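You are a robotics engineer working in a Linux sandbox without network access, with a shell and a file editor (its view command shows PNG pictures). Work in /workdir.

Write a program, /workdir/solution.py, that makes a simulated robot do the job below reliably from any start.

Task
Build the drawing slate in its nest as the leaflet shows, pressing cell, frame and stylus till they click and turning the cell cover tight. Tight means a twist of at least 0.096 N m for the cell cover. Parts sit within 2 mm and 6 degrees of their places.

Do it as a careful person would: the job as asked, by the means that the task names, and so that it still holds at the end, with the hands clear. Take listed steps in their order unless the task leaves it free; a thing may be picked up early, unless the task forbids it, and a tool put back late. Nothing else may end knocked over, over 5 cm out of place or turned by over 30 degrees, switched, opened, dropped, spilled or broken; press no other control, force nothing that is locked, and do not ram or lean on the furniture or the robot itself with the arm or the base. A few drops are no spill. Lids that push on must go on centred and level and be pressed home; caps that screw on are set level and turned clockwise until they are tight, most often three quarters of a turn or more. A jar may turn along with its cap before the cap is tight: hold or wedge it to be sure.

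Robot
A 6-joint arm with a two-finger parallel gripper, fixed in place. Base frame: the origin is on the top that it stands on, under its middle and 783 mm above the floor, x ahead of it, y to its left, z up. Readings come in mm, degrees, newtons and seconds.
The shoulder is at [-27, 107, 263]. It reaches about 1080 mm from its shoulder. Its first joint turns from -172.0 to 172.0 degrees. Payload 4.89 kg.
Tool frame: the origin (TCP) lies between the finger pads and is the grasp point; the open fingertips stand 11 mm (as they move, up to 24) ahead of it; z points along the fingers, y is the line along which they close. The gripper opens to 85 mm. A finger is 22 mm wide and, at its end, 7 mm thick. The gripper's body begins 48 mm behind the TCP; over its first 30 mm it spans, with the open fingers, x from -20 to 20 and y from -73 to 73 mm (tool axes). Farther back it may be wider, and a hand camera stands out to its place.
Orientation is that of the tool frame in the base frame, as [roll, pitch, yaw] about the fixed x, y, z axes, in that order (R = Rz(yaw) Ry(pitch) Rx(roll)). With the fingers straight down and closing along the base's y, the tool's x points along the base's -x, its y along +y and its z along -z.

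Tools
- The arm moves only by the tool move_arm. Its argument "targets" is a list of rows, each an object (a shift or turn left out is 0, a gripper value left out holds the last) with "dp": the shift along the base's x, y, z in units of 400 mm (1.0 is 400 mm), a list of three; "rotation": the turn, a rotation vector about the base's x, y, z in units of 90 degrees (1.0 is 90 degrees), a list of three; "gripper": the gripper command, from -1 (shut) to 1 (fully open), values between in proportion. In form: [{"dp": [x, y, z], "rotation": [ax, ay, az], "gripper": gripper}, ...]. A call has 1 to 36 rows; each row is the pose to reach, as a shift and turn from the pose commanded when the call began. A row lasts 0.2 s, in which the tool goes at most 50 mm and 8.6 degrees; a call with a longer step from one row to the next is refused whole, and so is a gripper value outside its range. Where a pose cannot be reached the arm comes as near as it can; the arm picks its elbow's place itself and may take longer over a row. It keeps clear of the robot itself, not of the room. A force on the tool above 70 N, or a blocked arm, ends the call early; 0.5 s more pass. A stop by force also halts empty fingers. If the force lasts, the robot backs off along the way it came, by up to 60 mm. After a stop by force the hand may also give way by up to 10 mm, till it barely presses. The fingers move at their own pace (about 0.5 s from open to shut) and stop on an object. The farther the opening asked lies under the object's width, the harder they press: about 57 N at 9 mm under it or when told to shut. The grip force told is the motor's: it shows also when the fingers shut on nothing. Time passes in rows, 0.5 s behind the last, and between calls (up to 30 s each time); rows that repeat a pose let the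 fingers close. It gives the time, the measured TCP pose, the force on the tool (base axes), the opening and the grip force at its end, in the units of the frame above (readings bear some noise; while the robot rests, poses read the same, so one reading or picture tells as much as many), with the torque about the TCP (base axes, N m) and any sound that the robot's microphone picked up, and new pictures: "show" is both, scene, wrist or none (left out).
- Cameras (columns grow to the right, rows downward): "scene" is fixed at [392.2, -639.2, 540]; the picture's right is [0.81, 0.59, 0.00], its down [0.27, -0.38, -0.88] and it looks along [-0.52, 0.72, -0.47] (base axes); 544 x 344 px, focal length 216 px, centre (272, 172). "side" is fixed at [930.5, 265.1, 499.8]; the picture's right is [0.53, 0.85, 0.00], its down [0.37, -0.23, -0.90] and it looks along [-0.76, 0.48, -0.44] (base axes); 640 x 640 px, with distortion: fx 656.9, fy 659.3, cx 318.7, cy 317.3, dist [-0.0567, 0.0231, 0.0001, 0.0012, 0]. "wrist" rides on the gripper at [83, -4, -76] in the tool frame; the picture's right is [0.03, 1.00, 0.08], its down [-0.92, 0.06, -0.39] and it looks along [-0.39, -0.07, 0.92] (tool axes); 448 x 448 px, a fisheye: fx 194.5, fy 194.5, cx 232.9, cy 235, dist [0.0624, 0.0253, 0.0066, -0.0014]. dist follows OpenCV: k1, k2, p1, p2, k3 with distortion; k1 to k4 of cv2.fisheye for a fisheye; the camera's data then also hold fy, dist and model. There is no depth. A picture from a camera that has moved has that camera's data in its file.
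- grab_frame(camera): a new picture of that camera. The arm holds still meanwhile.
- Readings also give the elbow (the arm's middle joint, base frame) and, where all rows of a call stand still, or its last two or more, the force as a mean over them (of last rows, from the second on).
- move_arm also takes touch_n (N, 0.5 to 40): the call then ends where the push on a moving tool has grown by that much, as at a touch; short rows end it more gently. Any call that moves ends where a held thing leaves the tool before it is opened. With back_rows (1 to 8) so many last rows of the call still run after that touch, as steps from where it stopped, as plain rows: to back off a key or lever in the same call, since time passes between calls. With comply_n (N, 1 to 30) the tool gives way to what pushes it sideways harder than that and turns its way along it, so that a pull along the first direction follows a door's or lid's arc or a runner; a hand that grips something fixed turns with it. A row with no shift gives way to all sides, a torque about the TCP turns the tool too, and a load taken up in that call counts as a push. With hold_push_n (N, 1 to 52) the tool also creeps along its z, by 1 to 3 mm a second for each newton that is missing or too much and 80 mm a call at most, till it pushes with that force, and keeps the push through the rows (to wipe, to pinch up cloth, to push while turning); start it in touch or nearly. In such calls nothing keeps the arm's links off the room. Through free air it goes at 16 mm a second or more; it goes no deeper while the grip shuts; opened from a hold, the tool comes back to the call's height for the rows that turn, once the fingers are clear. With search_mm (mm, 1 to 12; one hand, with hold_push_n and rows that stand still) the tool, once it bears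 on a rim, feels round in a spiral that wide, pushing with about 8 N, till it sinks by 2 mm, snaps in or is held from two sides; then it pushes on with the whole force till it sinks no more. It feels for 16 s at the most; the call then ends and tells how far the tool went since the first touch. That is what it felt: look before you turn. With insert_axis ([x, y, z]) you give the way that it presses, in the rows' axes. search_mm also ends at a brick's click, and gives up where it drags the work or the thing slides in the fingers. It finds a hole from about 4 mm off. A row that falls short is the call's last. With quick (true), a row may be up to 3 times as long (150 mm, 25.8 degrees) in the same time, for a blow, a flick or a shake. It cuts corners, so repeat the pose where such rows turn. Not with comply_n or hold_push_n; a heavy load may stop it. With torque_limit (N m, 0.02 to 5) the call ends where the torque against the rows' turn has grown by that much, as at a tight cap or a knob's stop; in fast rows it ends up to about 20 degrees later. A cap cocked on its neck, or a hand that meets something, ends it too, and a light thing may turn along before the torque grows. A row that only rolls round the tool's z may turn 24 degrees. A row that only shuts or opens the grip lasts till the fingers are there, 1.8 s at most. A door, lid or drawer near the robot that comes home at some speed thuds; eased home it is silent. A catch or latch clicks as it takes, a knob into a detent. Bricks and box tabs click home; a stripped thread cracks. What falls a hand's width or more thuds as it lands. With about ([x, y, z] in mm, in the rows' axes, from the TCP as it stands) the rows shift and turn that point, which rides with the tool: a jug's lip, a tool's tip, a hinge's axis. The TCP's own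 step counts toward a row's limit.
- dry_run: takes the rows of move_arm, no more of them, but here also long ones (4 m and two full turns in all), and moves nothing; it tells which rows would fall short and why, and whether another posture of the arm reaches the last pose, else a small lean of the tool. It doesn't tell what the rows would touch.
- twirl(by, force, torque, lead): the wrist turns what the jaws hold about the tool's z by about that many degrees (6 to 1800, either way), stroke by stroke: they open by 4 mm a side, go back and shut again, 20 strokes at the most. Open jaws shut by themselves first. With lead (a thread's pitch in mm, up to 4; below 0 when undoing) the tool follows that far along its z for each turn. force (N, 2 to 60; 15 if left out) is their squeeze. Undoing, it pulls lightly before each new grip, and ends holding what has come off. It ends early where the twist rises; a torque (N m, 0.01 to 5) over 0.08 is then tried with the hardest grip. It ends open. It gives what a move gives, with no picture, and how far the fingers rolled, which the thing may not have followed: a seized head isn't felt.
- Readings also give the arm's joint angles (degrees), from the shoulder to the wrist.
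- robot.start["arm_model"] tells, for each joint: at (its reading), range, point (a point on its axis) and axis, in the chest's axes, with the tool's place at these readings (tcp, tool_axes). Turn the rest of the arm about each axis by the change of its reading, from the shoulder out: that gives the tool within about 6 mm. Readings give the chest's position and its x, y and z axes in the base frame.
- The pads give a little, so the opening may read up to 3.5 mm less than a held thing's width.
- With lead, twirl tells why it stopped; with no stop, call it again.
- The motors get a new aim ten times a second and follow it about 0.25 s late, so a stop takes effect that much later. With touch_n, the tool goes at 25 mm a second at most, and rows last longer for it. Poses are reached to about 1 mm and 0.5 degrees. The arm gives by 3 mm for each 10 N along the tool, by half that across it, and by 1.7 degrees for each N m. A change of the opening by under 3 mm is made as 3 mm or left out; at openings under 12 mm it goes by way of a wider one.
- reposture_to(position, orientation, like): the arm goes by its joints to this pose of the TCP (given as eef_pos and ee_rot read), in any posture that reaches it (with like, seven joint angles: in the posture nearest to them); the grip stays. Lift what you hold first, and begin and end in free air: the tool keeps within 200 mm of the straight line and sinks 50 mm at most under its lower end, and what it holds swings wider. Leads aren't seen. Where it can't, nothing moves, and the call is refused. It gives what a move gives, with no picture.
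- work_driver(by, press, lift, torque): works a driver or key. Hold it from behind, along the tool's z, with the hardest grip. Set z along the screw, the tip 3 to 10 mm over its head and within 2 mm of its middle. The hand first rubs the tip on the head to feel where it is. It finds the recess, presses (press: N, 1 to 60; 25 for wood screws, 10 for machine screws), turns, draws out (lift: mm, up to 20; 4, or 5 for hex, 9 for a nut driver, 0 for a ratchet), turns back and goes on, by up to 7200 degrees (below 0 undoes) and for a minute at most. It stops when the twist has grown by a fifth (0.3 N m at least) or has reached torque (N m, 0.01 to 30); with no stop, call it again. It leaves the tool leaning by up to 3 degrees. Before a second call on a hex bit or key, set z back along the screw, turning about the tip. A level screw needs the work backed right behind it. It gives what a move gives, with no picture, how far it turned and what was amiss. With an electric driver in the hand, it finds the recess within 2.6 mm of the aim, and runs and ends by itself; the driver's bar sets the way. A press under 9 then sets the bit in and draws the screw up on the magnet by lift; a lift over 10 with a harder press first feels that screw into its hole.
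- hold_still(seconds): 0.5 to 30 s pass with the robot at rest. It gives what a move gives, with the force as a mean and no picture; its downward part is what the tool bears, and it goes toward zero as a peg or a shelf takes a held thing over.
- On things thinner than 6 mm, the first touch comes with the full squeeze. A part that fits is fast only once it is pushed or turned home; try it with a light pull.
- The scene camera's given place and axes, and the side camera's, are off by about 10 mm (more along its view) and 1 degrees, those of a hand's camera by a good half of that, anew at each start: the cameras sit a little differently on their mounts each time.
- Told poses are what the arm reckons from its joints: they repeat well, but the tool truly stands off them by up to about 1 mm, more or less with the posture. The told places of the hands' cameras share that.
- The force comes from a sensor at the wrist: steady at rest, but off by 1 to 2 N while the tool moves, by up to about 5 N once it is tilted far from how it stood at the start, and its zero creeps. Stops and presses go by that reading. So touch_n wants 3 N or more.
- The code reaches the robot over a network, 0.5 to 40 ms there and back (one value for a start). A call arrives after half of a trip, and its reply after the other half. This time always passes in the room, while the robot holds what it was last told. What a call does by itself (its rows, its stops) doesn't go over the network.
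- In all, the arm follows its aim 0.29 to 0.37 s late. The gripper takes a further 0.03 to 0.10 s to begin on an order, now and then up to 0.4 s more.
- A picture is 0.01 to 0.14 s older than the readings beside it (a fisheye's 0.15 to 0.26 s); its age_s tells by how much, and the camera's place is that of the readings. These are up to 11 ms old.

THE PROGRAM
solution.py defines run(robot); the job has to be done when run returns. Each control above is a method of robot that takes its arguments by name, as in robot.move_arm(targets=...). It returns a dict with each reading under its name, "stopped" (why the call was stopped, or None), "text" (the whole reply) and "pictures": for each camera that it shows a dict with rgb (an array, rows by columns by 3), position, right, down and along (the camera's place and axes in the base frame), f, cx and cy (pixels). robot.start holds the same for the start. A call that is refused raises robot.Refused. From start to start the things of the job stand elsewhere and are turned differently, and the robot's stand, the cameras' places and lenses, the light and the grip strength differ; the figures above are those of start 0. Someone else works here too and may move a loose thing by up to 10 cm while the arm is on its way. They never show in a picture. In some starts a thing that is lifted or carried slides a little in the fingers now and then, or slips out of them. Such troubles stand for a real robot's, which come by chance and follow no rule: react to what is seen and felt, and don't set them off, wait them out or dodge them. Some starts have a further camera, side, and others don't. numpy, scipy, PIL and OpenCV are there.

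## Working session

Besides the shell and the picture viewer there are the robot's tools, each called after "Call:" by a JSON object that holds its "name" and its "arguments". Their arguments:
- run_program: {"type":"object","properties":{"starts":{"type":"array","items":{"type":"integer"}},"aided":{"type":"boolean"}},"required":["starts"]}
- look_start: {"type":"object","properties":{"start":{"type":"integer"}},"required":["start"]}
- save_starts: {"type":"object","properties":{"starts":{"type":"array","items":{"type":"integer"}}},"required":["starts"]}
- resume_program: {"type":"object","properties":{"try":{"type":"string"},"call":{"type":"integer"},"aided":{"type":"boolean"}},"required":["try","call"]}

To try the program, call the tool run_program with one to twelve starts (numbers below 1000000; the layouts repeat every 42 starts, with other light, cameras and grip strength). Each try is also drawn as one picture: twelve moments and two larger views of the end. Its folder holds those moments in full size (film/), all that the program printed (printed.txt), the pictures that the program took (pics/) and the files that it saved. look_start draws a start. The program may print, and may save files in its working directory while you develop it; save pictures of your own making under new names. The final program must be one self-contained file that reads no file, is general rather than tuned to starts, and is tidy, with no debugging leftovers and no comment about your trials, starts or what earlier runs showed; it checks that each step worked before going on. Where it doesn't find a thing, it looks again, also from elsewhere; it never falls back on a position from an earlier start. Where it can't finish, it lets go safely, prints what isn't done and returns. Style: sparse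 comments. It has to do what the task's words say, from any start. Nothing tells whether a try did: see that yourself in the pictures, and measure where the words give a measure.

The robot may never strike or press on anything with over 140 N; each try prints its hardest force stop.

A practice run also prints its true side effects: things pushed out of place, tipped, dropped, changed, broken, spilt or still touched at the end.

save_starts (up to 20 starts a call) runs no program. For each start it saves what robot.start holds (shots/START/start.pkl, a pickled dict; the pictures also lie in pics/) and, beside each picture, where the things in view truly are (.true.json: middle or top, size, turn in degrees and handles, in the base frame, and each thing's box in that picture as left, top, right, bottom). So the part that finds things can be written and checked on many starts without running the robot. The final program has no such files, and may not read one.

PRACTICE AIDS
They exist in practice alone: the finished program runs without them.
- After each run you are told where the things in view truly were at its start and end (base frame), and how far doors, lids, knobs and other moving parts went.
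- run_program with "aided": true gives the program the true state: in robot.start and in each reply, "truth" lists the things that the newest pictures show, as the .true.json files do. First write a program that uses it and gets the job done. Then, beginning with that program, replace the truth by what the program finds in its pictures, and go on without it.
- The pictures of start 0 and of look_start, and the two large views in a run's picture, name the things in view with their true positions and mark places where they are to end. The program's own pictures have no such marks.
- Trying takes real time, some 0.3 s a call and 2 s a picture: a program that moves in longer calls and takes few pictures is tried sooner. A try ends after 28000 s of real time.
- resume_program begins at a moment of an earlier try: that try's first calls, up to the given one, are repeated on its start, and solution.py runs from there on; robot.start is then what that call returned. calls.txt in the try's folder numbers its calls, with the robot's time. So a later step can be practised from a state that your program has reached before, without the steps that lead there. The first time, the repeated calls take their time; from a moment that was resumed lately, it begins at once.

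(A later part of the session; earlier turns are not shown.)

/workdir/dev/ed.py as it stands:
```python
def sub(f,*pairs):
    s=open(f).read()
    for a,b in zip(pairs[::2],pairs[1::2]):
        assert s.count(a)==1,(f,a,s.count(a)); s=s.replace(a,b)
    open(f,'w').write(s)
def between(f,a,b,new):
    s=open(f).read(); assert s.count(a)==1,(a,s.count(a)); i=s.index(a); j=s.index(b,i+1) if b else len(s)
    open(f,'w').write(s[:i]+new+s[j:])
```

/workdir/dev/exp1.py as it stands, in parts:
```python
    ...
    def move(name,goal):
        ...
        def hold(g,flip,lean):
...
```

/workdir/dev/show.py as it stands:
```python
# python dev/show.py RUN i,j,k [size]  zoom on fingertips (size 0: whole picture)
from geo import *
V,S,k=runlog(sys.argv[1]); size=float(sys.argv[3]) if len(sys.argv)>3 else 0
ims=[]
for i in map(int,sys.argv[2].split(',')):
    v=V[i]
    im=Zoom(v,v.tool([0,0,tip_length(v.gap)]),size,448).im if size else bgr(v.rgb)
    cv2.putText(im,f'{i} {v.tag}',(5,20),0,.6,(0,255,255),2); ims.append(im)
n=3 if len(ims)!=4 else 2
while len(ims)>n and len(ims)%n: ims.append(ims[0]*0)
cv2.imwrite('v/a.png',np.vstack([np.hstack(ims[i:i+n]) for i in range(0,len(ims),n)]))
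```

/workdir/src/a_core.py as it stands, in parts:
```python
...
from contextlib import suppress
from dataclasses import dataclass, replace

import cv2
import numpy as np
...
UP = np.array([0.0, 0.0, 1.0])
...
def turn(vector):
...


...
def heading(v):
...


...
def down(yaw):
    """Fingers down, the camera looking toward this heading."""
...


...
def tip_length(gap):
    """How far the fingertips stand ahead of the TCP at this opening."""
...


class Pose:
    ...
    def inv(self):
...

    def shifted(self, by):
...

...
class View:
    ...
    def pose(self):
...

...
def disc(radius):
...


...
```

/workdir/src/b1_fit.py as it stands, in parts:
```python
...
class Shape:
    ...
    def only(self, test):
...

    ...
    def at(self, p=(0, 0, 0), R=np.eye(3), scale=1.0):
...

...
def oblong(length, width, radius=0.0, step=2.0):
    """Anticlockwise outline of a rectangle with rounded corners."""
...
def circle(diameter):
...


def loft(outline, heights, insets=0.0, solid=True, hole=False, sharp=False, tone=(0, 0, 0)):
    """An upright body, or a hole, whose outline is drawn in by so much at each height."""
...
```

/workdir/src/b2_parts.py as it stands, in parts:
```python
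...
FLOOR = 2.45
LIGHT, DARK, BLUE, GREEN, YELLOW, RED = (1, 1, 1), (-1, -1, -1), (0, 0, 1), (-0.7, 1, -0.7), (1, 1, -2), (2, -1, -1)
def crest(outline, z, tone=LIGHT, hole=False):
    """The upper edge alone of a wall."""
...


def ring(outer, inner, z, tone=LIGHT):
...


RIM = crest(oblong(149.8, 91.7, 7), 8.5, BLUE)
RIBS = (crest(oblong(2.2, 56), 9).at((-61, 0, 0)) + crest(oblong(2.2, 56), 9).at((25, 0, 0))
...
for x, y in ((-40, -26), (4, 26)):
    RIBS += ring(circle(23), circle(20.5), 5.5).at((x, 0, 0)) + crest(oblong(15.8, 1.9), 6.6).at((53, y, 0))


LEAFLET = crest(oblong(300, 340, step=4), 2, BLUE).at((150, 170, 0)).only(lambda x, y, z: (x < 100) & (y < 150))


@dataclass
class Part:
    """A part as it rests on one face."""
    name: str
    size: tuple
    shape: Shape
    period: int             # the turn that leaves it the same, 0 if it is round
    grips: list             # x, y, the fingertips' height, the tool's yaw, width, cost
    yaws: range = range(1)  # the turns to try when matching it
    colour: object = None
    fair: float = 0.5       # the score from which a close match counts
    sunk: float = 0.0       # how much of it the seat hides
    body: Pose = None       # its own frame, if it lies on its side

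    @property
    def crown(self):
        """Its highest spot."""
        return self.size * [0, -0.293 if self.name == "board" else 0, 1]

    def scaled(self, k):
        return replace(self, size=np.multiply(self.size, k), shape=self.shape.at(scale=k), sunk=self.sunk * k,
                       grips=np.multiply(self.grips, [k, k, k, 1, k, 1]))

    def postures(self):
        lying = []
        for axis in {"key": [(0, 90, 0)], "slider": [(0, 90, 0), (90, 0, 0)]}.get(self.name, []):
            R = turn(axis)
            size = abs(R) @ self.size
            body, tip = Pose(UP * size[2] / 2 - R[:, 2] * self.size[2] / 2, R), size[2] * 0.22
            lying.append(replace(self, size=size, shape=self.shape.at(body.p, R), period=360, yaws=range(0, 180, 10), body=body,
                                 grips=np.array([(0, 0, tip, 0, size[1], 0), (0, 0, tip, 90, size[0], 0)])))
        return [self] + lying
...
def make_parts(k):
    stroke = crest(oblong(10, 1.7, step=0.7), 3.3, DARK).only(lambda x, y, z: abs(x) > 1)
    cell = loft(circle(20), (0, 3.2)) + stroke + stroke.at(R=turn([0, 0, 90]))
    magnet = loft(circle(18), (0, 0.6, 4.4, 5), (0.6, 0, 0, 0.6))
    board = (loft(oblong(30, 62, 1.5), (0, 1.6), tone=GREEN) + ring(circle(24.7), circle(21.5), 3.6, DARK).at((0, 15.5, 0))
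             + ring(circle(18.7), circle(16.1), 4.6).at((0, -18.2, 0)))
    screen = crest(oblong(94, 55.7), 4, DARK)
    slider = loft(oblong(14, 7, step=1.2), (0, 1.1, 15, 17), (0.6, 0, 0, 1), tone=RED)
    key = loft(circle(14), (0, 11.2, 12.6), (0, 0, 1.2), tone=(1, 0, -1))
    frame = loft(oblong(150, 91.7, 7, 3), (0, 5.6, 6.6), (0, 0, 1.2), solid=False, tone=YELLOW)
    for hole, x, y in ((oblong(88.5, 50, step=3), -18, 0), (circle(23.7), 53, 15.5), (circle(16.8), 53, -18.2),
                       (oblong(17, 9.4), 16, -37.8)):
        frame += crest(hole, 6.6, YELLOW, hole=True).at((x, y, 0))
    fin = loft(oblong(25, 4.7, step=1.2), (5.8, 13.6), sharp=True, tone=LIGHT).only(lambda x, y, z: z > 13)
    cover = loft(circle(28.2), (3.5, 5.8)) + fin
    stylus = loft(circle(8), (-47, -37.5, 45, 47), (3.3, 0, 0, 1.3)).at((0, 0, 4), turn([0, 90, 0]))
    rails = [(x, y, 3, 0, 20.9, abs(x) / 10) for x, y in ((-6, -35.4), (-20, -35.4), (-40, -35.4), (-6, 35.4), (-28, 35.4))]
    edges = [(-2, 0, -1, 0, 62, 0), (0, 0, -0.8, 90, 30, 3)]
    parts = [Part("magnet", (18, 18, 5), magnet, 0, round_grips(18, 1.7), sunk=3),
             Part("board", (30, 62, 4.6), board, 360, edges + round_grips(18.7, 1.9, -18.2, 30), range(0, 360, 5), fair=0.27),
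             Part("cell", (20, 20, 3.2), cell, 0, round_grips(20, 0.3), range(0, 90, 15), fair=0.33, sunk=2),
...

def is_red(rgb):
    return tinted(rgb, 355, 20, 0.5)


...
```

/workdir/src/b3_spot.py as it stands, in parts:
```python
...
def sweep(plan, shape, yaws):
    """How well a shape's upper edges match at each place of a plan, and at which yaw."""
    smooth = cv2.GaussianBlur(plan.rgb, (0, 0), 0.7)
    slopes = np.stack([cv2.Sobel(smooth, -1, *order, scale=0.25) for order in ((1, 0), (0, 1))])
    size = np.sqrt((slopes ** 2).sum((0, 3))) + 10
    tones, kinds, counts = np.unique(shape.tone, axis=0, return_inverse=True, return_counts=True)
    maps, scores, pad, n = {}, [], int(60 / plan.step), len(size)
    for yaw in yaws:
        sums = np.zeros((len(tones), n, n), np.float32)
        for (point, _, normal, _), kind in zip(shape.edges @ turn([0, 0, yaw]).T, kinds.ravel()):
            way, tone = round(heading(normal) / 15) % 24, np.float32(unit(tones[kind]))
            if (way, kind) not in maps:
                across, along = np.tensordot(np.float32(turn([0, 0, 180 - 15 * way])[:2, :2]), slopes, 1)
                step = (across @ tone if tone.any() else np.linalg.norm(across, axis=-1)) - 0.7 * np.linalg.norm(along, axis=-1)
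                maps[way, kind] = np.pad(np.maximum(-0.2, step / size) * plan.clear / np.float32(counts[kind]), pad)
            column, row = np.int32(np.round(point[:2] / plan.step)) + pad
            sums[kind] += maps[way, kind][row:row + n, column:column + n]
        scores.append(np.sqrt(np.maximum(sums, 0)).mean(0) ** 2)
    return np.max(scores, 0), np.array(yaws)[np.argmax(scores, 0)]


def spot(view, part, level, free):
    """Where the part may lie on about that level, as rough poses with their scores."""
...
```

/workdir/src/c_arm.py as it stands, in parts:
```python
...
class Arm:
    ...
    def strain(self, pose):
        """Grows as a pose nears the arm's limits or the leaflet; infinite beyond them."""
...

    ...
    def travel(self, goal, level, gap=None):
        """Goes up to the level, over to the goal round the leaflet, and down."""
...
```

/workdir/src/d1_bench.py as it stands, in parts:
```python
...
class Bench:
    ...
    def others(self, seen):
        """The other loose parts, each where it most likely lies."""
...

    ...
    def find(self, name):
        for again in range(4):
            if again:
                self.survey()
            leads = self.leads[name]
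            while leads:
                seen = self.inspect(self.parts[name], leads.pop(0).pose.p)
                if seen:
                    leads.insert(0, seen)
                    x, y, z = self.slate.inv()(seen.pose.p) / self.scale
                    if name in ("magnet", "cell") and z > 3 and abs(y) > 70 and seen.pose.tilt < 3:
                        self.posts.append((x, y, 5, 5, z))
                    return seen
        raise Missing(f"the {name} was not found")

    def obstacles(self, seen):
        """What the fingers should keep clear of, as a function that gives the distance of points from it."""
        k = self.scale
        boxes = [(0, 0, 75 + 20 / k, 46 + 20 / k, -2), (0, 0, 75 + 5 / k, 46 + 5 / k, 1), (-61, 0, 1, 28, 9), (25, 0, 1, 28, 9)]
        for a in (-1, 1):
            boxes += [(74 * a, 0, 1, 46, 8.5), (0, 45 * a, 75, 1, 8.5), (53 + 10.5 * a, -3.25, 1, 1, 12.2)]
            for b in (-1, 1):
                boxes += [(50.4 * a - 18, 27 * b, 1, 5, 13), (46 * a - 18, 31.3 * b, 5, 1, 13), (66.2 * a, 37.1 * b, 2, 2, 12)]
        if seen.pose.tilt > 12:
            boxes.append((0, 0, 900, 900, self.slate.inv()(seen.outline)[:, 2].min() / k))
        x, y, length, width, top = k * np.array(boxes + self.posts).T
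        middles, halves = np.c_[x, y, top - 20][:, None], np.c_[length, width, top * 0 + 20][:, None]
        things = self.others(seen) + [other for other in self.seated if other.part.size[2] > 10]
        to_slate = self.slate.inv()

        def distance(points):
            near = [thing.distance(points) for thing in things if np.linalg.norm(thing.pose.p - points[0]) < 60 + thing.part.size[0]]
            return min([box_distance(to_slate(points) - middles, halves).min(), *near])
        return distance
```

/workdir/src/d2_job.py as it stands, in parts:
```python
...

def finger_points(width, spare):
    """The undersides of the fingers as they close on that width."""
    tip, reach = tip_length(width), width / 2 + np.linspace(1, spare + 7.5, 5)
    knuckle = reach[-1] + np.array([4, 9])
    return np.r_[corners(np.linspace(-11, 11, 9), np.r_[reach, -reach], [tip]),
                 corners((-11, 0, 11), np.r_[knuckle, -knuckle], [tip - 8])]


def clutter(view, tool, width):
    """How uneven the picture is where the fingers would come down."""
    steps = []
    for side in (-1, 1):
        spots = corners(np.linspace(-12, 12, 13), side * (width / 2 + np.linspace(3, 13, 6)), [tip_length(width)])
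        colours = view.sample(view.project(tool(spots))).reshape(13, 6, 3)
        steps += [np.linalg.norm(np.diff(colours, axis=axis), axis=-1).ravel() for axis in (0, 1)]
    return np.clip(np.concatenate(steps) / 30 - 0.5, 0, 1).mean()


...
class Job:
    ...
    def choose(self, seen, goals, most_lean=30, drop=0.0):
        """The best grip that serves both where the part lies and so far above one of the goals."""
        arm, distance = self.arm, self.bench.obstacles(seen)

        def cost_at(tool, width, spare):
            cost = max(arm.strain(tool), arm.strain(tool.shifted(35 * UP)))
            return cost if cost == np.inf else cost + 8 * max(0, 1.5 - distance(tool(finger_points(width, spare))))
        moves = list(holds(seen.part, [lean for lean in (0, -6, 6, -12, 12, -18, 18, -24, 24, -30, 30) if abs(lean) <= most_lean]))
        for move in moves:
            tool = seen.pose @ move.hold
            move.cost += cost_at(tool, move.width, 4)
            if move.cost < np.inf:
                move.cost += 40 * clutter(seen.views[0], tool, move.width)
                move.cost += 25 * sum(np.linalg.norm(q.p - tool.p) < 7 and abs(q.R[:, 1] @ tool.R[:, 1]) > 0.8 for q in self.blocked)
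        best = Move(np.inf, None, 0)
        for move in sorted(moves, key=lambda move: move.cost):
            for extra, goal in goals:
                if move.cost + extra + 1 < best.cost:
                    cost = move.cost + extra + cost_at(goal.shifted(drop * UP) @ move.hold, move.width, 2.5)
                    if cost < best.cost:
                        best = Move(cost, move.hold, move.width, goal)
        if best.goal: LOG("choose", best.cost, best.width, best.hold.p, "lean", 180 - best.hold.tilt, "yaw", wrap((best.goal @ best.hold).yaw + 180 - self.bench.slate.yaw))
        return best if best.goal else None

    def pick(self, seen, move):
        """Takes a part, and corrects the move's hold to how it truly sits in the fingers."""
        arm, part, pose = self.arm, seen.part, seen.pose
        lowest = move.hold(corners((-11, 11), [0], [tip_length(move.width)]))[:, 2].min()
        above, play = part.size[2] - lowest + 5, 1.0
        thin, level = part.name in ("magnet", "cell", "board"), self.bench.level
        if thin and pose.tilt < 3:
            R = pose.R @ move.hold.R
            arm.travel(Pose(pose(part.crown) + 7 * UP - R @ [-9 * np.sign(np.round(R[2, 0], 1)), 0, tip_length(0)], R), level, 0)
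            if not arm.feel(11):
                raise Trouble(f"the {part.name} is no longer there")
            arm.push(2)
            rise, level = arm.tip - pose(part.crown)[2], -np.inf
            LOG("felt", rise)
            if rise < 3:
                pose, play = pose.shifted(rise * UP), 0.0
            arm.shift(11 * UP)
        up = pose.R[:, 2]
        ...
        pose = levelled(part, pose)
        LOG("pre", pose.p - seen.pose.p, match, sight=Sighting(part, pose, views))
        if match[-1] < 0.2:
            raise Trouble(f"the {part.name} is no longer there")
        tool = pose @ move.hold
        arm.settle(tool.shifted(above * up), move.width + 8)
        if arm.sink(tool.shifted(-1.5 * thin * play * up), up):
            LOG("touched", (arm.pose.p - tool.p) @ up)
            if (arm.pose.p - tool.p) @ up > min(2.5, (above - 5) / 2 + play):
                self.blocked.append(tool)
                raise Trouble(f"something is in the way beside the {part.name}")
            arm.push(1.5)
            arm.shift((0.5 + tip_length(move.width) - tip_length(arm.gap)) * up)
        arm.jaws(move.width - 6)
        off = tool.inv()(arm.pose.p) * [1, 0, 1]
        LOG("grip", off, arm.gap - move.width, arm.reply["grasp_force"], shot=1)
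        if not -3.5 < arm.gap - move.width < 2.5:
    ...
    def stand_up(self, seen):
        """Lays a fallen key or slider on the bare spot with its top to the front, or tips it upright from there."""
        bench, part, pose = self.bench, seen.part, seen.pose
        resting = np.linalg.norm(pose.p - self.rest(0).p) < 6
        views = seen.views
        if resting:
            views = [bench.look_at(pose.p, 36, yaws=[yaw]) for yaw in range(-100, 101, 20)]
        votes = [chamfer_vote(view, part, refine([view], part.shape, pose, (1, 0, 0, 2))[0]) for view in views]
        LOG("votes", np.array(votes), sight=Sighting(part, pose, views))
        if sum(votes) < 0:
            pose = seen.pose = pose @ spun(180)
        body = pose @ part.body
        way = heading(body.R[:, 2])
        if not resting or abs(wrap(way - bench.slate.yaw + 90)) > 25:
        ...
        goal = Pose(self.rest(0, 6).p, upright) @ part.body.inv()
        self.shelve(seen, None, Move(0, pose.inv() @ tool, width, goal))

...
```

Call:
{"name": "run_program", "arguments": {"starts": [1,3], "aided": true}}

```text
start 1: the program ran to its end; ended at 493 s after 286 calls; force stops 0; side effects: none; picture: runs/023_start1/film.png
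truly, at the start (base frame, mm): round magnet middle [331.0, 836.0, 6.0], turned -132.0 degrees; round magnet middle [293.0, 744.0, 6.0], turned -123.0 degrees; slate circuit board middle [128.0, 551.0, 6.0], turned 83.0 degrees; erase key middle [246.0, 796.0, -3.0], turned -107.0 degrees; lock slider middle [228.0, 608.0, -2.0], turned -64.0 degrees; screen panel middle [110.0, 448.0, 6.0], turned -112.0 degrees; coin cell middle [259.0, 651.0, 5.0], turned 67.0 degrees; slate frame middle [50.0, 557.0, 7.0], turned -110.0 degrees; cell cover middle [353.0, 747.0, -3.0], turned 25.0 degrees; stylus middle [277.0, 500.0, -6.0], turned 49.0 degrees; front shell middle [-176.0, 604.0, 1.0], turned 79.0 degrees; battery middle [-159.0, 647.0, 0.0], turned -99.0 degrees; toy handle number two middle [-171.0, 648.0, -3.0], turned -99.0 degrees; foam tray middle [-532.0, 536.0, 15.0], turned -100.0 degrees; slate parts board middle [82.0, 497.0, -1.0], turned 78.0 degrees; foam tray middle [-486.0, 784.0, 15.0], turned -101.0 degrees
truly, at the end (base frame, mm): round magnet middle [149.0, 762.0, 3.0], turned 140.0 degrees; round magnet middle [139.0, 722.0, 3.0], turned -48.0 degrees; slate circuit board middle [131.0, 553.0, 6.0], turned 83.0 degrees; erase key middle [246.0, 796.0, -3.0], turned -107.0 degrees; lock slider middle [228.0, 608.0, -2.0], turned -64.0 degrees; screen panel middle [110.0, 449.0, 6.0], turned -112.0 degrees; coin cell middle [259.0, 651.0, 5.0], turned 67.0 degrees; slate frame middle [50.0, 557.0, 7.0], turned -110.0 degrees; cell cover middle [353.0, 747.0, -3.0], turned 25.0 degrees; stylus middle [277.0, 500.0, -6.0], turned 49.0 degrees; slate back middle [148.0, 758.0, 4.0], turned 77.0 degrees; small parts board middle [303.0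, 770.0, -3.0], turned 71.0 degrees; slate parts board middle [82.0, 497.0, -1.0], turned 78.0 degrees; slate leaflet middle [216.0, 1079.0, 129.0], turned 77.0 degrees; battery middle [-113.0, 973.0, 0.0], turned -108.0 degrees; front shell middle [-135.0, 933.0, 1.0], turned 70.0 degrees
Stopped: the board would not go in: the board is no longer there. Not done: board, cell, slider, key, screen, frame, cover, stylus.
troubles 10

start 3: the program ran to its end; ended at 506 s after 306 calls; force stops 0; side effects: none; picture: runs/023_start3/film.png
truly, at the start (base frame, mm): round magnet middle [777.0, -63.0, 14.0], turned 24.0 degrees; round magnet middle [948.0, 52.0, 14.0], turned 41.0 degrees; slate circuit board middle [622.0, -76.0, 15.0], turned -144.0 degrees; erase key middle [983.0, 69.0, 11.0], turned -82.0 degrees; lock slider middle [661.0, 24.0, 8.0], turned -137.0 degrees; screen panel middle [522.0, -133.0, 15.0], turned -167.0 degrees; coin cell middle [859.0, -6.0, 13.0], turned 14.0 degrees; slate frame middle [499.0, -13.0, 19.0], turned -71.0 degrees; cell cover middle [958.0, -7.0, 6.0], turned -149.0 degrees; stylus middle [712.0, -140.0, 3.0], turned 62.0 degrees; slate parts board middle [548.0, -79.0, 8.0], turned 27.0 degrees; slate back middle [744.0, 95.0, 13.0], turned 31.0 degrees; small parts board middle [880.0, 10.0, 6.0], turned 33.0 degrees; battery middle [449.0, 237.0, 9.0], turned -145.0 degrees
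truly, at the end (base frame, mm): round magnet middle [747.0, 97.0, 12.0], turned 89.0 degrees; round magnet middle [712.0, 75.0, 12.0], turned 90.0 degrees; slate circuit board middle [786.0, 113.0, 21.0], turned 33.0 degrees; erase key middle [983.0, 69.0, 11.0], turned -82.0 degrees; lock slider middle [661.0, 24.0, 8.0], turned -137.0 degrees; screen panel middle [522.0, -133.0, 15.0], turned -167.0 degrees; coin cell middle [859.0, -6.0, 13.0], turned 14.0 degrees; slate frame middle [499.0, -13.0, 19.0], turned -71.0 degrees; cell cover middle [958.0, -7.0, 6.0], turned -149.0 degrees; stylus middle [712.0, -140.0, 3.0], turned 62.0 degrees; slate back middle [744.0, 95.0, 13.0], turned 31.0 degrees; small parts board middle [880.0, 10.0, 6.0], turned 33.0 degrees; slate parts board middle [548.0, -79.0, 8.0], turned 27.0 degrees; slate leaflet middle [1016.0, 278.0, 131.0], turned 30.0 degrees; battery middle [449.0, 237.0, 9.0], turned -145.0 degrees; toy handle number two middle [443.0, 246.0, 6.0], turned -145.0 degrees
Stopped: the board would not go in: stopped in row 3: the held thing left the tool; the commanded pose is now the measured one. Not done: board, cell, slider, key, screen, frame, cover, stylus.
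troubles 10
```

```bash
cd /workdir && grep -A14 -m1 'inspect board' runs/023_start1/log.txt; echo; grep -v 'CHECK\|HEIGHT' runs/023_start3/log.txt | head -60 | cut -c1-170
```

```text
  221 #34 inspect board [-205.49 -27.83 4.47] 6.57 0.00 [0.7 0.53] False | err [ 0.54 0.72 -1.88] 0.52 tilt 0
  221 #34 choose 41.50 28.04 [ 0. 1.68 24.88] lean 24.00 yaw -90.03
  231 #34 felt -1.54
  234 #35 pre [ 0.18 -0.01 -1.54] [0.69 0.29 0.15] | err [ 0.71 -0.29 -3.42] 0.20 tilt 0
  234 #35 TROUBLE board the board is no longer there
  242 #37 inspect frame [-218.21 50.17 2.34] 173.61 2.96 [0.75 0.68] False | err [-0. -0.08 -1.01] 0.56 tilt 4
  248 #39 inspect board [-205.52 -27.61 4.33] 6.50 0.00 [0.72 0.57] False | err [ 0.32 -0.26 -2.02] 0.45 tilt 0
  248 #39 choose 41.81 28.04 [ 0. 1.68 24.88] lean 24.00 yaw -90.03
  258 #39 felt -1.30
  261 #40 pre [ 0.07 -0.04 -1.3 ] [0.71 0.32 0.12] | err [-0.61 0.7 -3.32] 0.17 tilt 0
  261 #40 TROUBLE board the board is no longer there
  269 #42 inspect frame [-218.59 50.32 2.22] 173.58 3.29 [0.76 0.67] False | err [-0.2 -0.41 -1.14] 0.53 tilt 4
  276 #44 inspect board [-205.66 -28.1 4.79] 6.61 0.00 [0.68 0.6 ] False | err [-0.23 0.5 -1.56] 0.56 tilt 0
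  276 #44 choose 41.26 28.04 [ 0. 1.68 24.88] lean 24.00 yaw -90.03
  286 #44 felt -1.85

   81 #16 inspect magnet [ 152.65 -141.93 4.72] -30.83 0.00 [0.89 0.86] False | err [-0.08 -0.46 -0.73] -0.00 tilt 0
   81 #16 choose 0.83 16.79 [ 0. 0. 25.96] lean 0.00 yaw -15.00
   90 #16 felt 0.51
   92 #17 pre [-0.13 0.23 0.51] [0.76 0.87 0.88] | err [-0.22 -0.23 -0.22] -0.00 tilt 0
  105 #18 grip [ 0.25 -0. 0.32] -0.09 34.30 | hand [-0.74 -0.14 -1.28] -108 tilt 0
  110 #19 carried -0.09 | hand [-0.44 -0.06 -1.18] -108 tilt 0
  122 #19 poke 0 0 [ 0.15 -0.43 -1.76] [0.3, 0.2, 0.8]
  131 #21 inspect magnet [-37.99 -0.3 3.97] -30.96 0.00 [0.71 0.56] False | err [-0.42 -0.1 1.01] -0.00 tilt 0
  139 #21 press magnet 0.00
  146 #23 inspect magnet [-37.74 -0.31 3.54] -31.03 0.00 [0.62 0.69] False | err [-0.21 0.02 0.58] 0.00 tilt 0
  151 #25 inspect magnet [ -52.67 -152.03 4.63] -30.98 0.00 [0.9 0.67] False | err [ 0.06 0.24 -0.45] -0.00 tilt 0
  151 #25 choose 0.92 16.79 [ 0. 0. 25.96] lean 0.00 yaw -15.00
  159 #25 felt 0.19
  162 #26 pre [-0.16 -0.16 0.19] [0.75 0.81 0.91] | err [-0.1 0.09 -0.25] -0.00 tilt 0
  175 #27 grip [-0.27 -0. -0.12] -0.09 34.50 | hand [ 0.18 0.32 -0.88] -110 tilt 0
  180 #28 carried -0.09 | hand [ 0.42 0.37 -1.28] -110 tilt 1
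  184 #28 poke 0 0 [-0.25 -0.18 -1.5 ] [0.3, 0.3, 0.8]
  194 #30 inspect magnet [ 3.23 -0.42 3.93] -31.00 0.00 [0.63 0.54] False | err [-1.01 -0.99 0.9 ] -0.00 tilt 0
  202 #30 press magnet 0.12
  210 #32 inspect magnet [ 3.3 -0.06 3.55] -31.09 0.00 [0.69 0.69] False | err [-1.14 -0.65 0.51] 0.00 tilt 0
  216 #34 inspect board [-192.25 -83.28 3.23] -174.88 0.00 [0.71 0.52] False | err [ 0. 0.38 -2.71] 0.08 tilt 0
  216 #34 choose 9.18 57.82 [-1.87 0. 18.5 ] lean 0.00 yaw 0.00
  226 #34 felt 2.18
  230 #35 pre [-0.29 0.17 2.18] [0.56 0.37 0.48] | err [-0.29 0.55 -0.53] 0.20 tilt 0
  235 #36 grip [0.17 0. 0.03] 0.28 37.50 | hand [-2.14 0.54 -3.57] 180 tilt 0
  241 #36 TROUBLE board stopped in row 22: the held thing left the tool; the commanded pose is now the measured one
  250 #38 inspect board [ 0.72 -11.88 5.45] -47.30 4.61 [0.65 0.56] False | err [-0.33 0.73 -1.78] -0.33 tilt 8
  250 #38 choose 32.86 57.82 [-1.87 0. 18.5 ] lean 0.00 yaw 0.00
  253 #39 pre [-0.02 -0.01 -0.11] [0.66 0.56 0.55] | err [-0.33 0.71 -1.89] -0.23 tilt 8
  263 #39 touched 5.21
  263 #39 TROUBLE board something is in the way beside the board
  272 #41 inspect board [ 0.71 -12.01 5.18] -47.32 4.91 [0.59 0.54] False | err [-0.24 0.59 -2.05] -0.35 tilt 8
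  272 #41 choose 57.32 17.44 [ 0. -16.97 26.13] lean 0.00 yaw -30.00
  277 #42 pre [-0.02 -0.08 -0.08] [0.57 0.55 0.63] | err [-0.22 0.5 -2.13] -0.12 tilt 8
  288 #42 touched 3.22
  288 #42 TROUBLE board something is in the way beside the board
  297 #44 inspect board [ 2.06 -11.62 5.91] -48.00 0.00 [0.52 0.44] False | err [-0.25 -0.19 -1.32] -1.04 tilt 8
  297 #44 choose 57.20 57.82 [-1.87 0. 18.5 ] lean 0.00 yaw 0.00
  306 #44 felt -1.32
  309 #45 pre [ 0.09 0.1 -1.32] [0.58 0.32 0.29] | err [-0.16 -0.09 -2.65] -0.40 tilt 8
  313 #45 touched 2.89
  313 #45 TROUBLE board something is in the way beside the board
  322 #47 inspect board [ 2.3 -10.77 5.34] -47.19 5.04 [0.6 0.54] False | err [ 0.44 0.49 -1.9 ] -0.22 tilt 8
  322 #47 choose 65.71 27.98 [ 0. 1.69 24.89] lean 24.00 yaw -89.95
  328 #48 pre [-0.07 -0.16 0.14] [0.54 0.57 0.46] | err [ 0.37 0.27 -1.77] 0.12 tilt 8
  340 #48 touched 4.47
  340 #48 TROUBLE board something is in the way beside the board
  351 #50 inspect board [ 2.33 -11.79 4.95] -47.25 3.98 [0.6 0.54] False | err [-0. 0.66 -2.28] -0.29 tilt 8
  351 #50 choose 65.70 17.44 [ -0. -21.15 27.77] lean 30.00 yaw -90.06
  357 #51 pre [ 0.03 -0.02 -0.13] [0.6 0.54 0.63] | err [ 0.02 0.64 -2.41] -0.24 tilt 8
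  369 #51 touched -0.28
  373 #52 grip [ 0.69 -0. 0.18] 5.76 53.20 | hand [6.72 1.85 6.81] -89 tilt 9
  373 #52 TROUBLE board the board was not gripped
  385 #54 inspect board [ 6.53 -13.52 5.12] -52.98 5.74 [0.64 0.52] False | err [ 0.43 0.3 -2.13] -0.02 tilt 9
  385 #54 choose 58.29 57.82 [ 1.29 0. 19.77] lean 12.00 yaw -0.01
  389 #55 pre [-0.07 0.03 0.3 ] [0.62 0.51 0.55] | err [ 0.4 0.28 -1.84] 0.30 tilt 9
  401 #55 touched 3.81
  401 #55 TROUBLE board something is in the way beside the board
  410 #57 inspect board [ 6.37 -13.53 5.92] -52.93 6.26 [0.62 0.54] False | err [ 0.3 0.18 -1.34] 0.03 tilt 9
  410 #57 choose 78.28 17.44 [ -1.08 -12.93 27.77] lean 30.00 yaw -74.95
```

```bash
cd /workdir && cat dev/evalspot.py; cat > dev/e.py <<'E'
from ed import *
sub('src/b2_parts.py',
'''    board = (loft(oblong(30, 62, 1.5), (0, 1.6), tone=GREEN) + ring(circle(24.7), circle(21.5), 3.6, DARK).at((0, 15.5, 0))
             + ring(circle(18.7), circle(16.1), 4.6).at((0, -18.2, 0)))
''','''    board = (loft(oblong(30, 62, 1.5), (0, 1.6), tone=GREEN) + tube(24.7, 21.5, (1.6, 3.6), DARK).at((0, 15.5, 0))
             + tube(18.7, 16.1, (1.6, 4.6), LIGHT).at((0, -18.2, 0)))
''','''RIM = crest(''','''def tube(outer, inner, heights, tone):
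    return loft(circle(outer), heights, solid=False, tone=tone) + loft(circle(inner), heights, hole=True, tone=tone)


RIM = crest(''',
'''frame += crest(hole, 6.6, YELLOW, hole=True).at((x, y, 0))''','''frame += loft(hole, (4.8, 6.6), hole=True, tone=YELLOW).at((x, y, 0))''')
E
python dev/evalspot.py frame | head -4; python dev/e.py; python dev/evalspot.py board frame; python dev/show.py 023_start3 36,37,38,39,42,52 130
```

```text
from geo import *
import time
from multiprocessing import Pool
NAMES=dict(magnet='round magnet',cell='coin cell',cover='cell cover',key='erase key',slider='lock slider',stylus='stylus',board='slate circuit board',screen='screen panel',frame='slate frame')
LV=dict(magnet=5.5,cell=5.5,cover=-5,board=5.5,screen=5.5,key=-6,slider=-6,stylus=-6,frame=2)
def one(s):
    cv2.setNumThreads(1)
    V,S,k=cal(s); parts=make_parts(k); out=[]
    def free(part,eye,pts):
        e,q=S.inv()(eye),S.inv()(pts); ok=np.ones(q.shape[:2],bool)
        if part.name in('key','frame'):
            for z in (-8,2):
                d=(abs(e+(q-e)*(z-e[2])/(q[...,2:]-e[2]))[...,:2]-np.array([75,46])*k).max(-1); ok&=(d<0)|(d>23)
        return ok
    for i,v in enumerate(V[:-1]):
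        for n in sys.argv[1:] or NAMES:
            if v.tag==NAMES[n]+':top' and V[i+1].tag==NAMES[n]+':pre':
                T=[t for t in v.truth if t['name']==NAMES[n]]
                if not T: continue
                t=min(T,key=lambda t:np.linalg.norm((t['centre']-v.pose.p)[:2])); c=np.array(t['centre']); t0=time.time()
                C=spot(v,parts[n],S.p[2]+LV[n],free); near=[x for x in C if np.linalg.norm((x[1].p-c)[:2])<20]
                false=max([x[0] for x in C if min(np.linalg.norm((x[1].p-u['centre'])[:2]) for u in T)>20],default=0)
                if not near: out.append((n,s,i,None)); continue
                p,P,q=measure(V[i:i+2],parts[n],near[0][1])
                e=P(UP*(6.5*k if n=='frame' else p.size[2]/2))-c
                out.append((n,s,i,[s,near[0][0],false,np.hypot(*e[:2]),e[2],wrap(P.yaw-t['yaw'],90 if p.body else p.period) if p.period and n!='key' else 0,(90 if p.body else P.tilt)-min(t['tilt'],180-t['tilt']),*q],over(v,p.shape.at(P.p,P.R),c,p.size.max()*1.6,250),over(V[i+1],p.shape.at(P.p,P.R),c,p.size.max()*1.6,250),time.time()-t0))
    return out
if __name__=='__main__':
    R=sum(Pool(2).map(one,range(36)),[]); ims=[]
    for n in sys.argv[1:] or NAMES:
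        r=[x for x in R if x[0]==n and x[3]]; a=np.array([x[3] for x in r]); print(n,'missed',[x[1] for x in R if x[0]==n and not x[3]],'t %.1f'%np.mean([x[6] for x in r]),'(score false xy z yaw tilt q q)'); print(np.percentile(a[:,1:],[0,50,100],axis=0))
        for x,b in zip(r,a):
            if b[3]>2 or abs(b[4])>2 or abs(b[5])>3 or abs(b[6])>3.5 and n!='stylus' or min(b[7:])<.4:
                print('   bad',b); cv2.putText(x[4],f'{n} {x[1]}',(2,14),0,.5,(255,0,255),1); ims+=x[4:6]
    cv2.imwrite('v/a.png',mont(ims[:36],6))
frame missed [] t 0.2 (score false xy z yaw tilt q q)
[[ 0.89  0.    0.04 -1.28 -1.06 -1.48  0.59  0.57]
 [ 0.93  0.    0.53 -0.42  0.02 -0.17  0.75  0.67]
 [ 0.99  0.    1.34  1.84  1.17  0.97  0.88  0.82]]
board missed [] t 1.2 (score false xy z yaw tilt q q)
[[ 0.19  0.    0.08 -1.44 -0.66  0.    0.54  0.53]
 [ 0.32  0.    0.62 -0.51  0.33  0.    0.68  0.68]
 [ 0.38  0.    1.28  0.93  1.1   0.    0.77  0.8 ]]
frame missed [] t 0.2 (score false xy z yaw tilt q q)
[[ 0.89  0.    0.02 -0.59 -1.01 -0.9   0.6   0.61]
 [ 0.93  0.    0.52  0.25 -0.   -0.15  0.76  0.75]
 [ 0.99  0.    1.32  1.63  1.13  0.94  0.88  0.88]]Traceback (most recent call last):
  File "/workdir/dev/evalspot.py", line 35, in <module>
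    cv2.imwrite('v/a.png',mont(ims[:36],6))
                          ~~~~^^^^^^^^^^^^
  File "/workdir/dev/mont.py", line 11, in mont
    h=max(o.shape[0] for o in out);w=max(o.shape[1] for o in out)
ValueError: max() iterable argument is empty
Traceback (most recent call last):
  File "/workdir/dev/evalspot.py", line 35, in <module>
    cv2.imwrite('v/a.png',mont(ims[:36],6))
                          ~~~~^^^^^^^^^^^^
  File "/workdir/dev/mont.py", line 11, in mont
    h=max(o.shape[0] for o in out);w=max(o.shape[1] for o in out)
ValueError: max() iterable argument is empty
```

View /workdir/v/a.png

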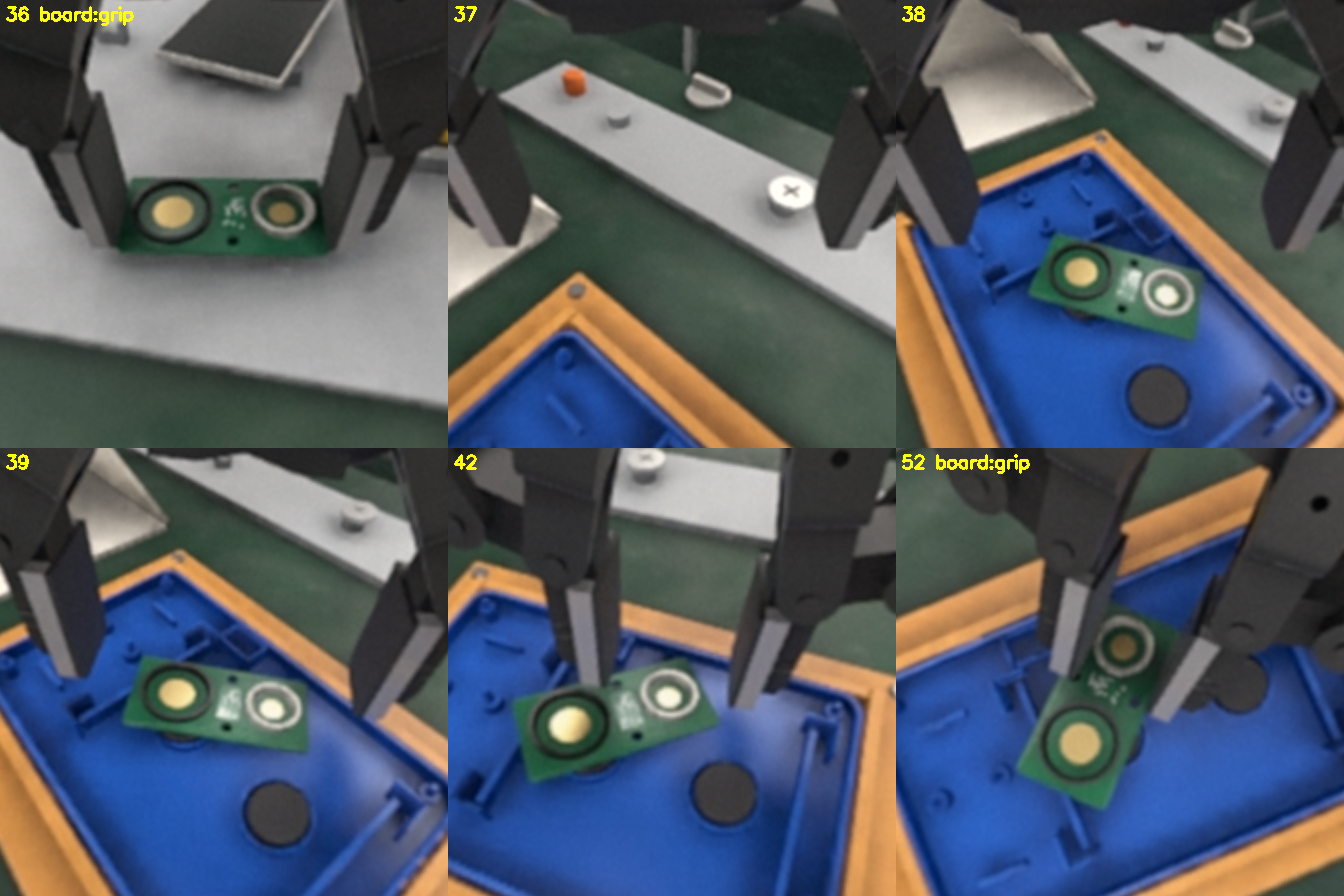

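```bash
cd /workdir && sed -i "s/    cv2.imwrite('v\/a.png',mont(ims\[:36\],6))/    if ims: cv2.imwrite('v\/a.png',mont(ims[:36],6))/" dev/evalspot.py
cat > dev/e.py <<'E'
from ed import *
sub('src/b3_spot.py','''        for (point, _, normal, _), kind in zip(shape.edges @ turn([0, 0, yaw]).T, kinds.ravel()):
            way, tone = round(heading(normal) / 15) % 24,''','''        for (point, _, *faces), kind in zip(shape.edges @ turn([0, 0, yaw]).T, kinds.ravel()):
            way, tone = round(heading(sum(faces)) / 15) % 24,''')
between('src/b2_parts.py','@dataclass\nclass Part:','def is_red','''RELIEF = [(oblong(2.2, 56) + [x, 0], 9) for x in (-61, 25)] + [(circle(23) + [x, 0], 5.5) for x in (-40, 4)]
RELIEF += [(oblong(150, 92), FLOOR), (oblong(19, 12) + [16, -37.8], 9)]
for x, y in itertools.product((-1, 1), repeat=2):
    RELIEF += [(oblong(2, 92) + [74 * x, 0], 8.5), (oblong(150, 2) + [0, 45 * y], 8.5), (oblong(16, 2) + [53, 26 * y], 6.6),
               (oblong(2, 10) + [50.4 * x - 18, 27 * y], 13), (oblong(10, 2) + [46 * x - 18, 31.3 * y], 13),
               (circle(4) + [66.2 * x, 37.1 * y], 12.2), (circle(3) + [53 + 10.5 * x, -3.25], 12.2)]


@dataclass
class Grip:
    at: tuple     # the point midway between the fingertips
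    yaw: float
    width: float
    spare: float  # how much higher the fingers would still hold
    cost: float = 0.0


@dataclass
class Part:
    """A part as it rests on one face."""
    name: str
    size: tuple
    shape: Shape
    period: int             # the turn that leaves it the same, 0 if it is round
    grips: list
    yaws: range = range(1)  # the turns to try when matching it
    colour: object = None
    fair: float = 0.5       # the score from which a close match counts
    sunk: float = 0.0       # how much of it the seat hides
    body: Pose = None       # its own frame, if it lies on its side

    @property
    def crown(self):
        """Its highest spot."""
        return self.size * [0, -0.293 if self.name == "board" else 0, 1]

    def scaled(self, k):
        grips = [replace(grip, at=np.multiply(grip.at, k), width=grip.width * k) for grip in self.grips]
        return replace(self, size=np.multiply(self.size, k), shape=self.shape.at(scale=k), sunk=self.sunk * k, grips=grips)

    def postures(self):
        lying = []
        for axis in {"key": [(0, 90, 0)], "slider": [(0, 90, 0), (90, 0, 0)]}.get(self.name, []):
            R = turn(axis)
            size = abs(R) @ self.size
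            body = Pose(UP * size[2] / 2 - R[:, 2] * self.size[2] / 2, R)
            grips = [Grip(0.22 * size * UP, yaw, width, 0.22 * size[2]) for yaw, width in ((0, size[1]), (90, size[0]))]
            lying.append(replace(self, size=size, shape=self.shape.at(body.p, R), period=360, yaws=range(0, 180, 10),
                                 body=body, grips=grips))
        return [self] + lying


def round_grips(at, width, spare, cost=0.0):
    return [Grip(at, yaw, width, spare, cost) for yaw in range(0, 180, 15)]


def make_parts(k):
    stroke = crest(oblong(10, 1.7, step=0.7), 3.3, DARK).only(lambda x, y, z: abs(x) > 1)
    cell = loft(circle(20), (0, 3.2)) + stroke + stroke.at(R=turn([0, 0, 90]))
    magnet = loft(circle(18), (0, 0.6, 4.4, 5), (0.6, 0, 0, 0.6))
    board = (loft(oblong(30, 62, 1.5), (0, 1.6), tone=GREEN) + tube(24.7, 21.5, (1.6, 3.6), DARK).at((0, 15.5, 0))
             + tube(18.7, 16.1, (1.6, 4.6), LIGHT).at((0, -18.2, 0)))
    screen = crest(oblong(94, 55.7), 4, DARK)
    slider = loft(oblong(14, 7, step=1.2), (0, 1.1, 15, 17), (0.6, 0, 0, 1), tone=RED)
    key = loft(circle(14), (0, 11.2, 12.6), (0, 0, 1.2), tone=(1, 0, -1))
    frame = loft(oblong(150, 91.7, 7, 3), (0, 5.6, 6.6), (0, 0, 1.2), solid=False, tone=YELLOW)
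    for hole, x, y in ((oblong(88.5, 50, step=3), -18, 0), (circle(23.7), 53, 15.5), (circle(16.8), 53, -18.2),
                       (oblong(17, 9.4), 16, -37.8)):
        frame += loft(hole, (4.8, 6.6), hole=True, tone=YELLOW).at((x, y, 0))
    fin = loft(oblong(25, 4.7, step=1.2), (5.8, 13.6), sharp=True, tone=LIGHT).only(lambda x, y, z: z > 13)
    cover = loft(circle(28.2), (3.5, 5.8)) + fin
    stylus = loft(circle(8), (-47, -37.5, 45, 47), (3.3, 0, 0, 1.3)).at((0, 0, 4), turn([0, 90, 0]))
    edges = [Grip((x, 0, -1), 0, 62, 0.6, abs(x + 2)) for x in (-2, -6, 4)] + [Grip((0, 0, -1), 90, 30, 0.6, 6)]
    rails = [Grip((x, y, 3), 0, 20.9, 1.2, abs(x) / 10) for x, y in ((-6, -35.4), (-20, -35.4), (-40, -35.4), (-6, 35.4), (-28, 35.4))]
    parts = [Part("magnet", (18, 18, 5), magnet, 0, round_grips((0, 0, 1.7), 18, 0.8), sunk=3),
             Part("board", (30, 62, 4.6), board, 360, edges + round_grips((0, -18.2, 1.9), 18.7, 0.7, 16), range(0, 360, 5),
                  fair=0.27),
             Part("cell", (20, 20, 3.2), cell, 0, round_grips((0, 0, 0.3), 20, 0.9), range(0, 90, 15), fair=0.33, sunk=2),
             Part("slider", (14, 7, 17), slider, 180, [Grip((0, 0, 10), 0, 7, 2.5), Grip((0, 0, 11.5), 90, 14, 1.5, 6)],
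                  range(0, 180, 10), is_red, sunk=7),
             Part("key", (14, 14, 12.6), key, 0, round_grips((0, 0, 5), 14, 3.5), colour=is_orange, sunk=3.5),
             Part("screen", (96, 58, 4), screen, 180, [Grip((x, 0, 0.3), 0, 58, 1.5, abs(x) / 3) for x in (0, -8, 8, -18, 18)],
                  range(0, 180, 3), fair=0.6),
             Part("frame", (150, 92, 6.6), frame, 360, rails + [Grip((-68.6, 0, 3), 90, 12.8, 1.2, 8)], range(0, 360, 180), is_yellow),
             Part("cover", (28, 28, 13.6), cover, 0, round_grips((0, 0, 2.2), 28.2, 1.4), range(0, 180, 12), fair=0.4),
             Part("stylus", (94, 8, 8), stylus, 360, [Grip((x, 0, 1.5), 0, 8, 1.3, abs(x) / 4) for x in (0, -12, 12)],
                  range(0, 360, 180), is_teal)]
    return {part.name: part.scaled(k) for part in parts}


''')
sub('src/b2_parts.py','''6.6).at((53, y, 0))


LEAFLET''','''6.6).at((53, y, 0))
LEAFLET''','''(y < 150))


RELIEF''','''(y < 150))
RELIEF''')
between('src/d1_bench.py','    def obstacles(self, seen):',None,'''    def relief(self, seen):
        """All else on the bench, as a function that tells how deep points reach into it and into a margin round it."""
        k, to_map = self.scale, (self.slate @ Pose([-560, -340, 0])).inv()
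        back = self.parts["frame"].size[:2]
        flats = [(outline * k, z * k) for outline, z in RELIEF] + [(oblong(*back + 40), -2), (oblong(*back + 10), 1.7)]
        flats = [self.slate(np.c_[outline, np.full(len(outline), z)]) for outline, z in flats] + self.posts
        for thing in self.others(seen) + self.seated:
            points = thing.part.shape.edges[:, 0]
            levels = np.round(points[:, 2])
            flats += [thing.pose(points[levels == z]) + (0 if thing.views else 6) * UP for z in np.unique(levels)]
        heights = np.full((1200, 1900), min(-2.3, to_map(seen.outline)[:, 2].min(), to_map(seen.pose.p)[2]), np.float32)
        for flat in sorted(map(to_map, flats), key=lambda flat: flat[:, 2].max()):
            cv2.fillConvexPoly(heights, cv2.convexHull(np.int32(np.round(2 * flat[:, :2]))), flat[:, 2].max())
        heights = np.dstack([heights, cv2.dilate(heights, disc(3))])

        def depths(points):
            x, y, z = to_map(points).T
            rows, columns = np.clip(np.int32(2 * y + 0.5), 0, 1199), np.clip(np.int32(2 * x + 0.5), 0, 1899)
            return (heights[rows, columns] - z[:, None]).max(0)
        return depths


''')
sub('src/d1_bench.py','''                    x, y, z = self.slate.inv()(seen.pose.p) / self.scale
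                    if name in ("magnet", "cell") and z > 3 and abs(y) > 70 and seen.pose.tilt < 3:
                        self.posts.append((x, y, 5, 5, z))
''','''                    if name in ("magnet", "cell") and self.slate.inv()(seen.pose.p)[1] < -80 and seen.pose.tilt < 3:
                        self.posts.append(seen.pose(circle(0.6 * seen.part.size[0]) @ np.eye(2, 3)))
''')
between('src/d2_job.py','@dataclass\nclass Move:','def clutter','''@dataclass
class Move:
    """A way to take a part to a goal; hold is the tool's pose in the part's frame."""
    cost: float
    hold: Pose
    width: float
    spare: float
    goal: Pose = None


def holds(part, leans):
    shifts = (0, -5, 5, -10, 10) if part.name == "slider" else (0, -6, 6) if not part.period else (0,)
    for grip, flip, lean in itertools.product(part.grips, (0, 180), leans):
        for shift in [np.clip(0.6 * lean, -8, 8)] if lean else shifts:
            R = down(grip.yaw + flip) @ turn([0, lean, 0])
            rise = max(0, 11 * abs(R[2, 0]) - 0.6)
            middle = grip.at + rise * UP + shift * down(grip.yaw + flip)[:, 0]
            spare = grip.spare - max(0, rise - abs(shift * R[2, 0]))
            yield Move(grip.cost + abs(lean) / 2 + 1.5 * abs(shift) + 25 * max(0, -spare),
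                       Pose(middle - R[:, 2] * tip_length(grip.width), R), grip.width, max(0, spare))


def finger_points(width, play):
    """The undersides of the fingers as they close on that width from so much farther out."""
    reach = np.arange(0.5, play + 17, 1.3)
    rise = np.interp(reach - play, (7, 7.1, 13, 17), (0, 3.5, 7, 25))
    return np.array([(x, side * (width / 2 + y), tip_length(width) - z)
                     for x in np.linspace(-11, 11, 15) for side in (-1, 1) for y, z in zip(reach, rise)])


''')
sub('src/d2_job.py','def finger_points(','@lru_cache\ndef finger_points(')
sub('src/a_core.py','from dataclasses import dataclass, replace\n','from dataclasses import dataclass, replace\nfrom functools import lru_cache\n')
between('src/d2_job.py','        arm, distance = self.arm, self.bench.obstacles(seen)','        moves = list(holds','''        arm, depths = self.arm, self.bench.relief(seen)

        def cost_at(tool, width, play, spare):
            cost = max(arm.strain(tool), arm.strain(tool.shifted(35 * UP)))
            if cost == np.inf:
                return cost
            deep = depths(tool(finger_points(width, play)))
            return cost + np.interp(deep, (0, spare, spare + 1, spare + 10), (0, 3 * spare, 40, 70)) @ (1, 0.25)
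''')
sub('src/d2_job.py','cost_at(tool, move.width, 4)','cost_at(tool, move.width, 4, move.spare)',
'move.hold, move.width, 2.5)','move.hold, move.width, 2.5, 0.6)',
'best = Move(np.inf, None, 0)','best = replace(moves[0], cost=np.inf)',
'best = Move(cost, move.hold, move.width, goal)','best = replace(move, cost=cost, goal=goal)',
'Move(0, pose.inv() @ tool, width, goal)','Move(0, pose.inv() @ tool, width, 1.5, goal)',
'> min(2.5, (above - 5) / 2 + play):','> move.spare + 0.5 + 1.3 * play:',
'''        if thin and pose.tilt < 3:
            R = pose.R @ move.hold.R
            arm.travel(Pose(pose(part.crown) + 7 * UP - R @ [-9 * np.sign(np.round(R[2, 0], 1)), 0, tip_length(0)], R), level, 0)
''','''        R = (pose @ move.hold).R
        probes = [Pose(pose(part.crown) + 7 * UP - R @ [-9 * np.sign(np.round(R[2, 0], 1)), 0, tip_length(0)], R)
                  for R in [down(heading(-R[:, 0]))] + [R] * (part.name != "board")]
        if thin and pose.tilt < 3 and any(map(arm.allows, probes)):
            arm.travel(next(filter(arm.allows, probes)), level, 0)
''')
E
python dev/e.py; sh dev/build.sh;  python dev/evalspot.py board cell cover screen
```

```text
1445 solution.py
board missed [] t 1.3 (score false xy z yaw tilt q q)
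[[ 0.33  0.    0.08 -1.44 -0.66  0.    0.54  0.53]
 [ 0.47  0.    0.62 -0.51  0.33  0.    0.68  0.68]
 [ 0.56  0.15  1.28  0.93  1.1   0.    0.77  0.8 ]]
cell missed [] t 0.6 (score false xy z yaw tilt q q)
[[ 0.47  0.24  0.09 -1.96  0.    0.    0.4   0.33]
 [ 0.56  0.28  0.58  0.36  0.    0.    0.86  0.71]
 [ 0.66  0.33  1.61  1.71  0.    0.    0.94  0.83]]
   bad [29.    0.47  0.29  0.42  0.02  0.    0.    0.4   0.82]
   bad [31.    0.55  0.27  0.96  1.19  0.    0.    0.91  0.33]
cover missed [] t 0.7 (score false xy z yaw tilt q q)
[[ 0.37  0.22  0.11 -1.52  0.   -1.95  0.54  0.32]
 [ 0.68  0.29  0.57 -0.47  0.    0.    0.74  0.72]
 [ 0.79  0.35  1.46  1.35  0.    0.    0.87  0.86]]
   bad [ 0.    0.67  0.33  0.37 -0.76  0.    0.    0.73  0.32]
screen missed [] t 0.6 (score false xy z yaw tilt q q)
[[ 0.76  0.    0.1  -1.7  -1.02  0.06  0.83  0.64]
 [ 0.84  0.36  0.55 -0.42 -0.11  0.34  0.95  0.94]
 [ 0.9   0.46  1.28  1.28  0.66  1.01  0.97  0.97]]
```

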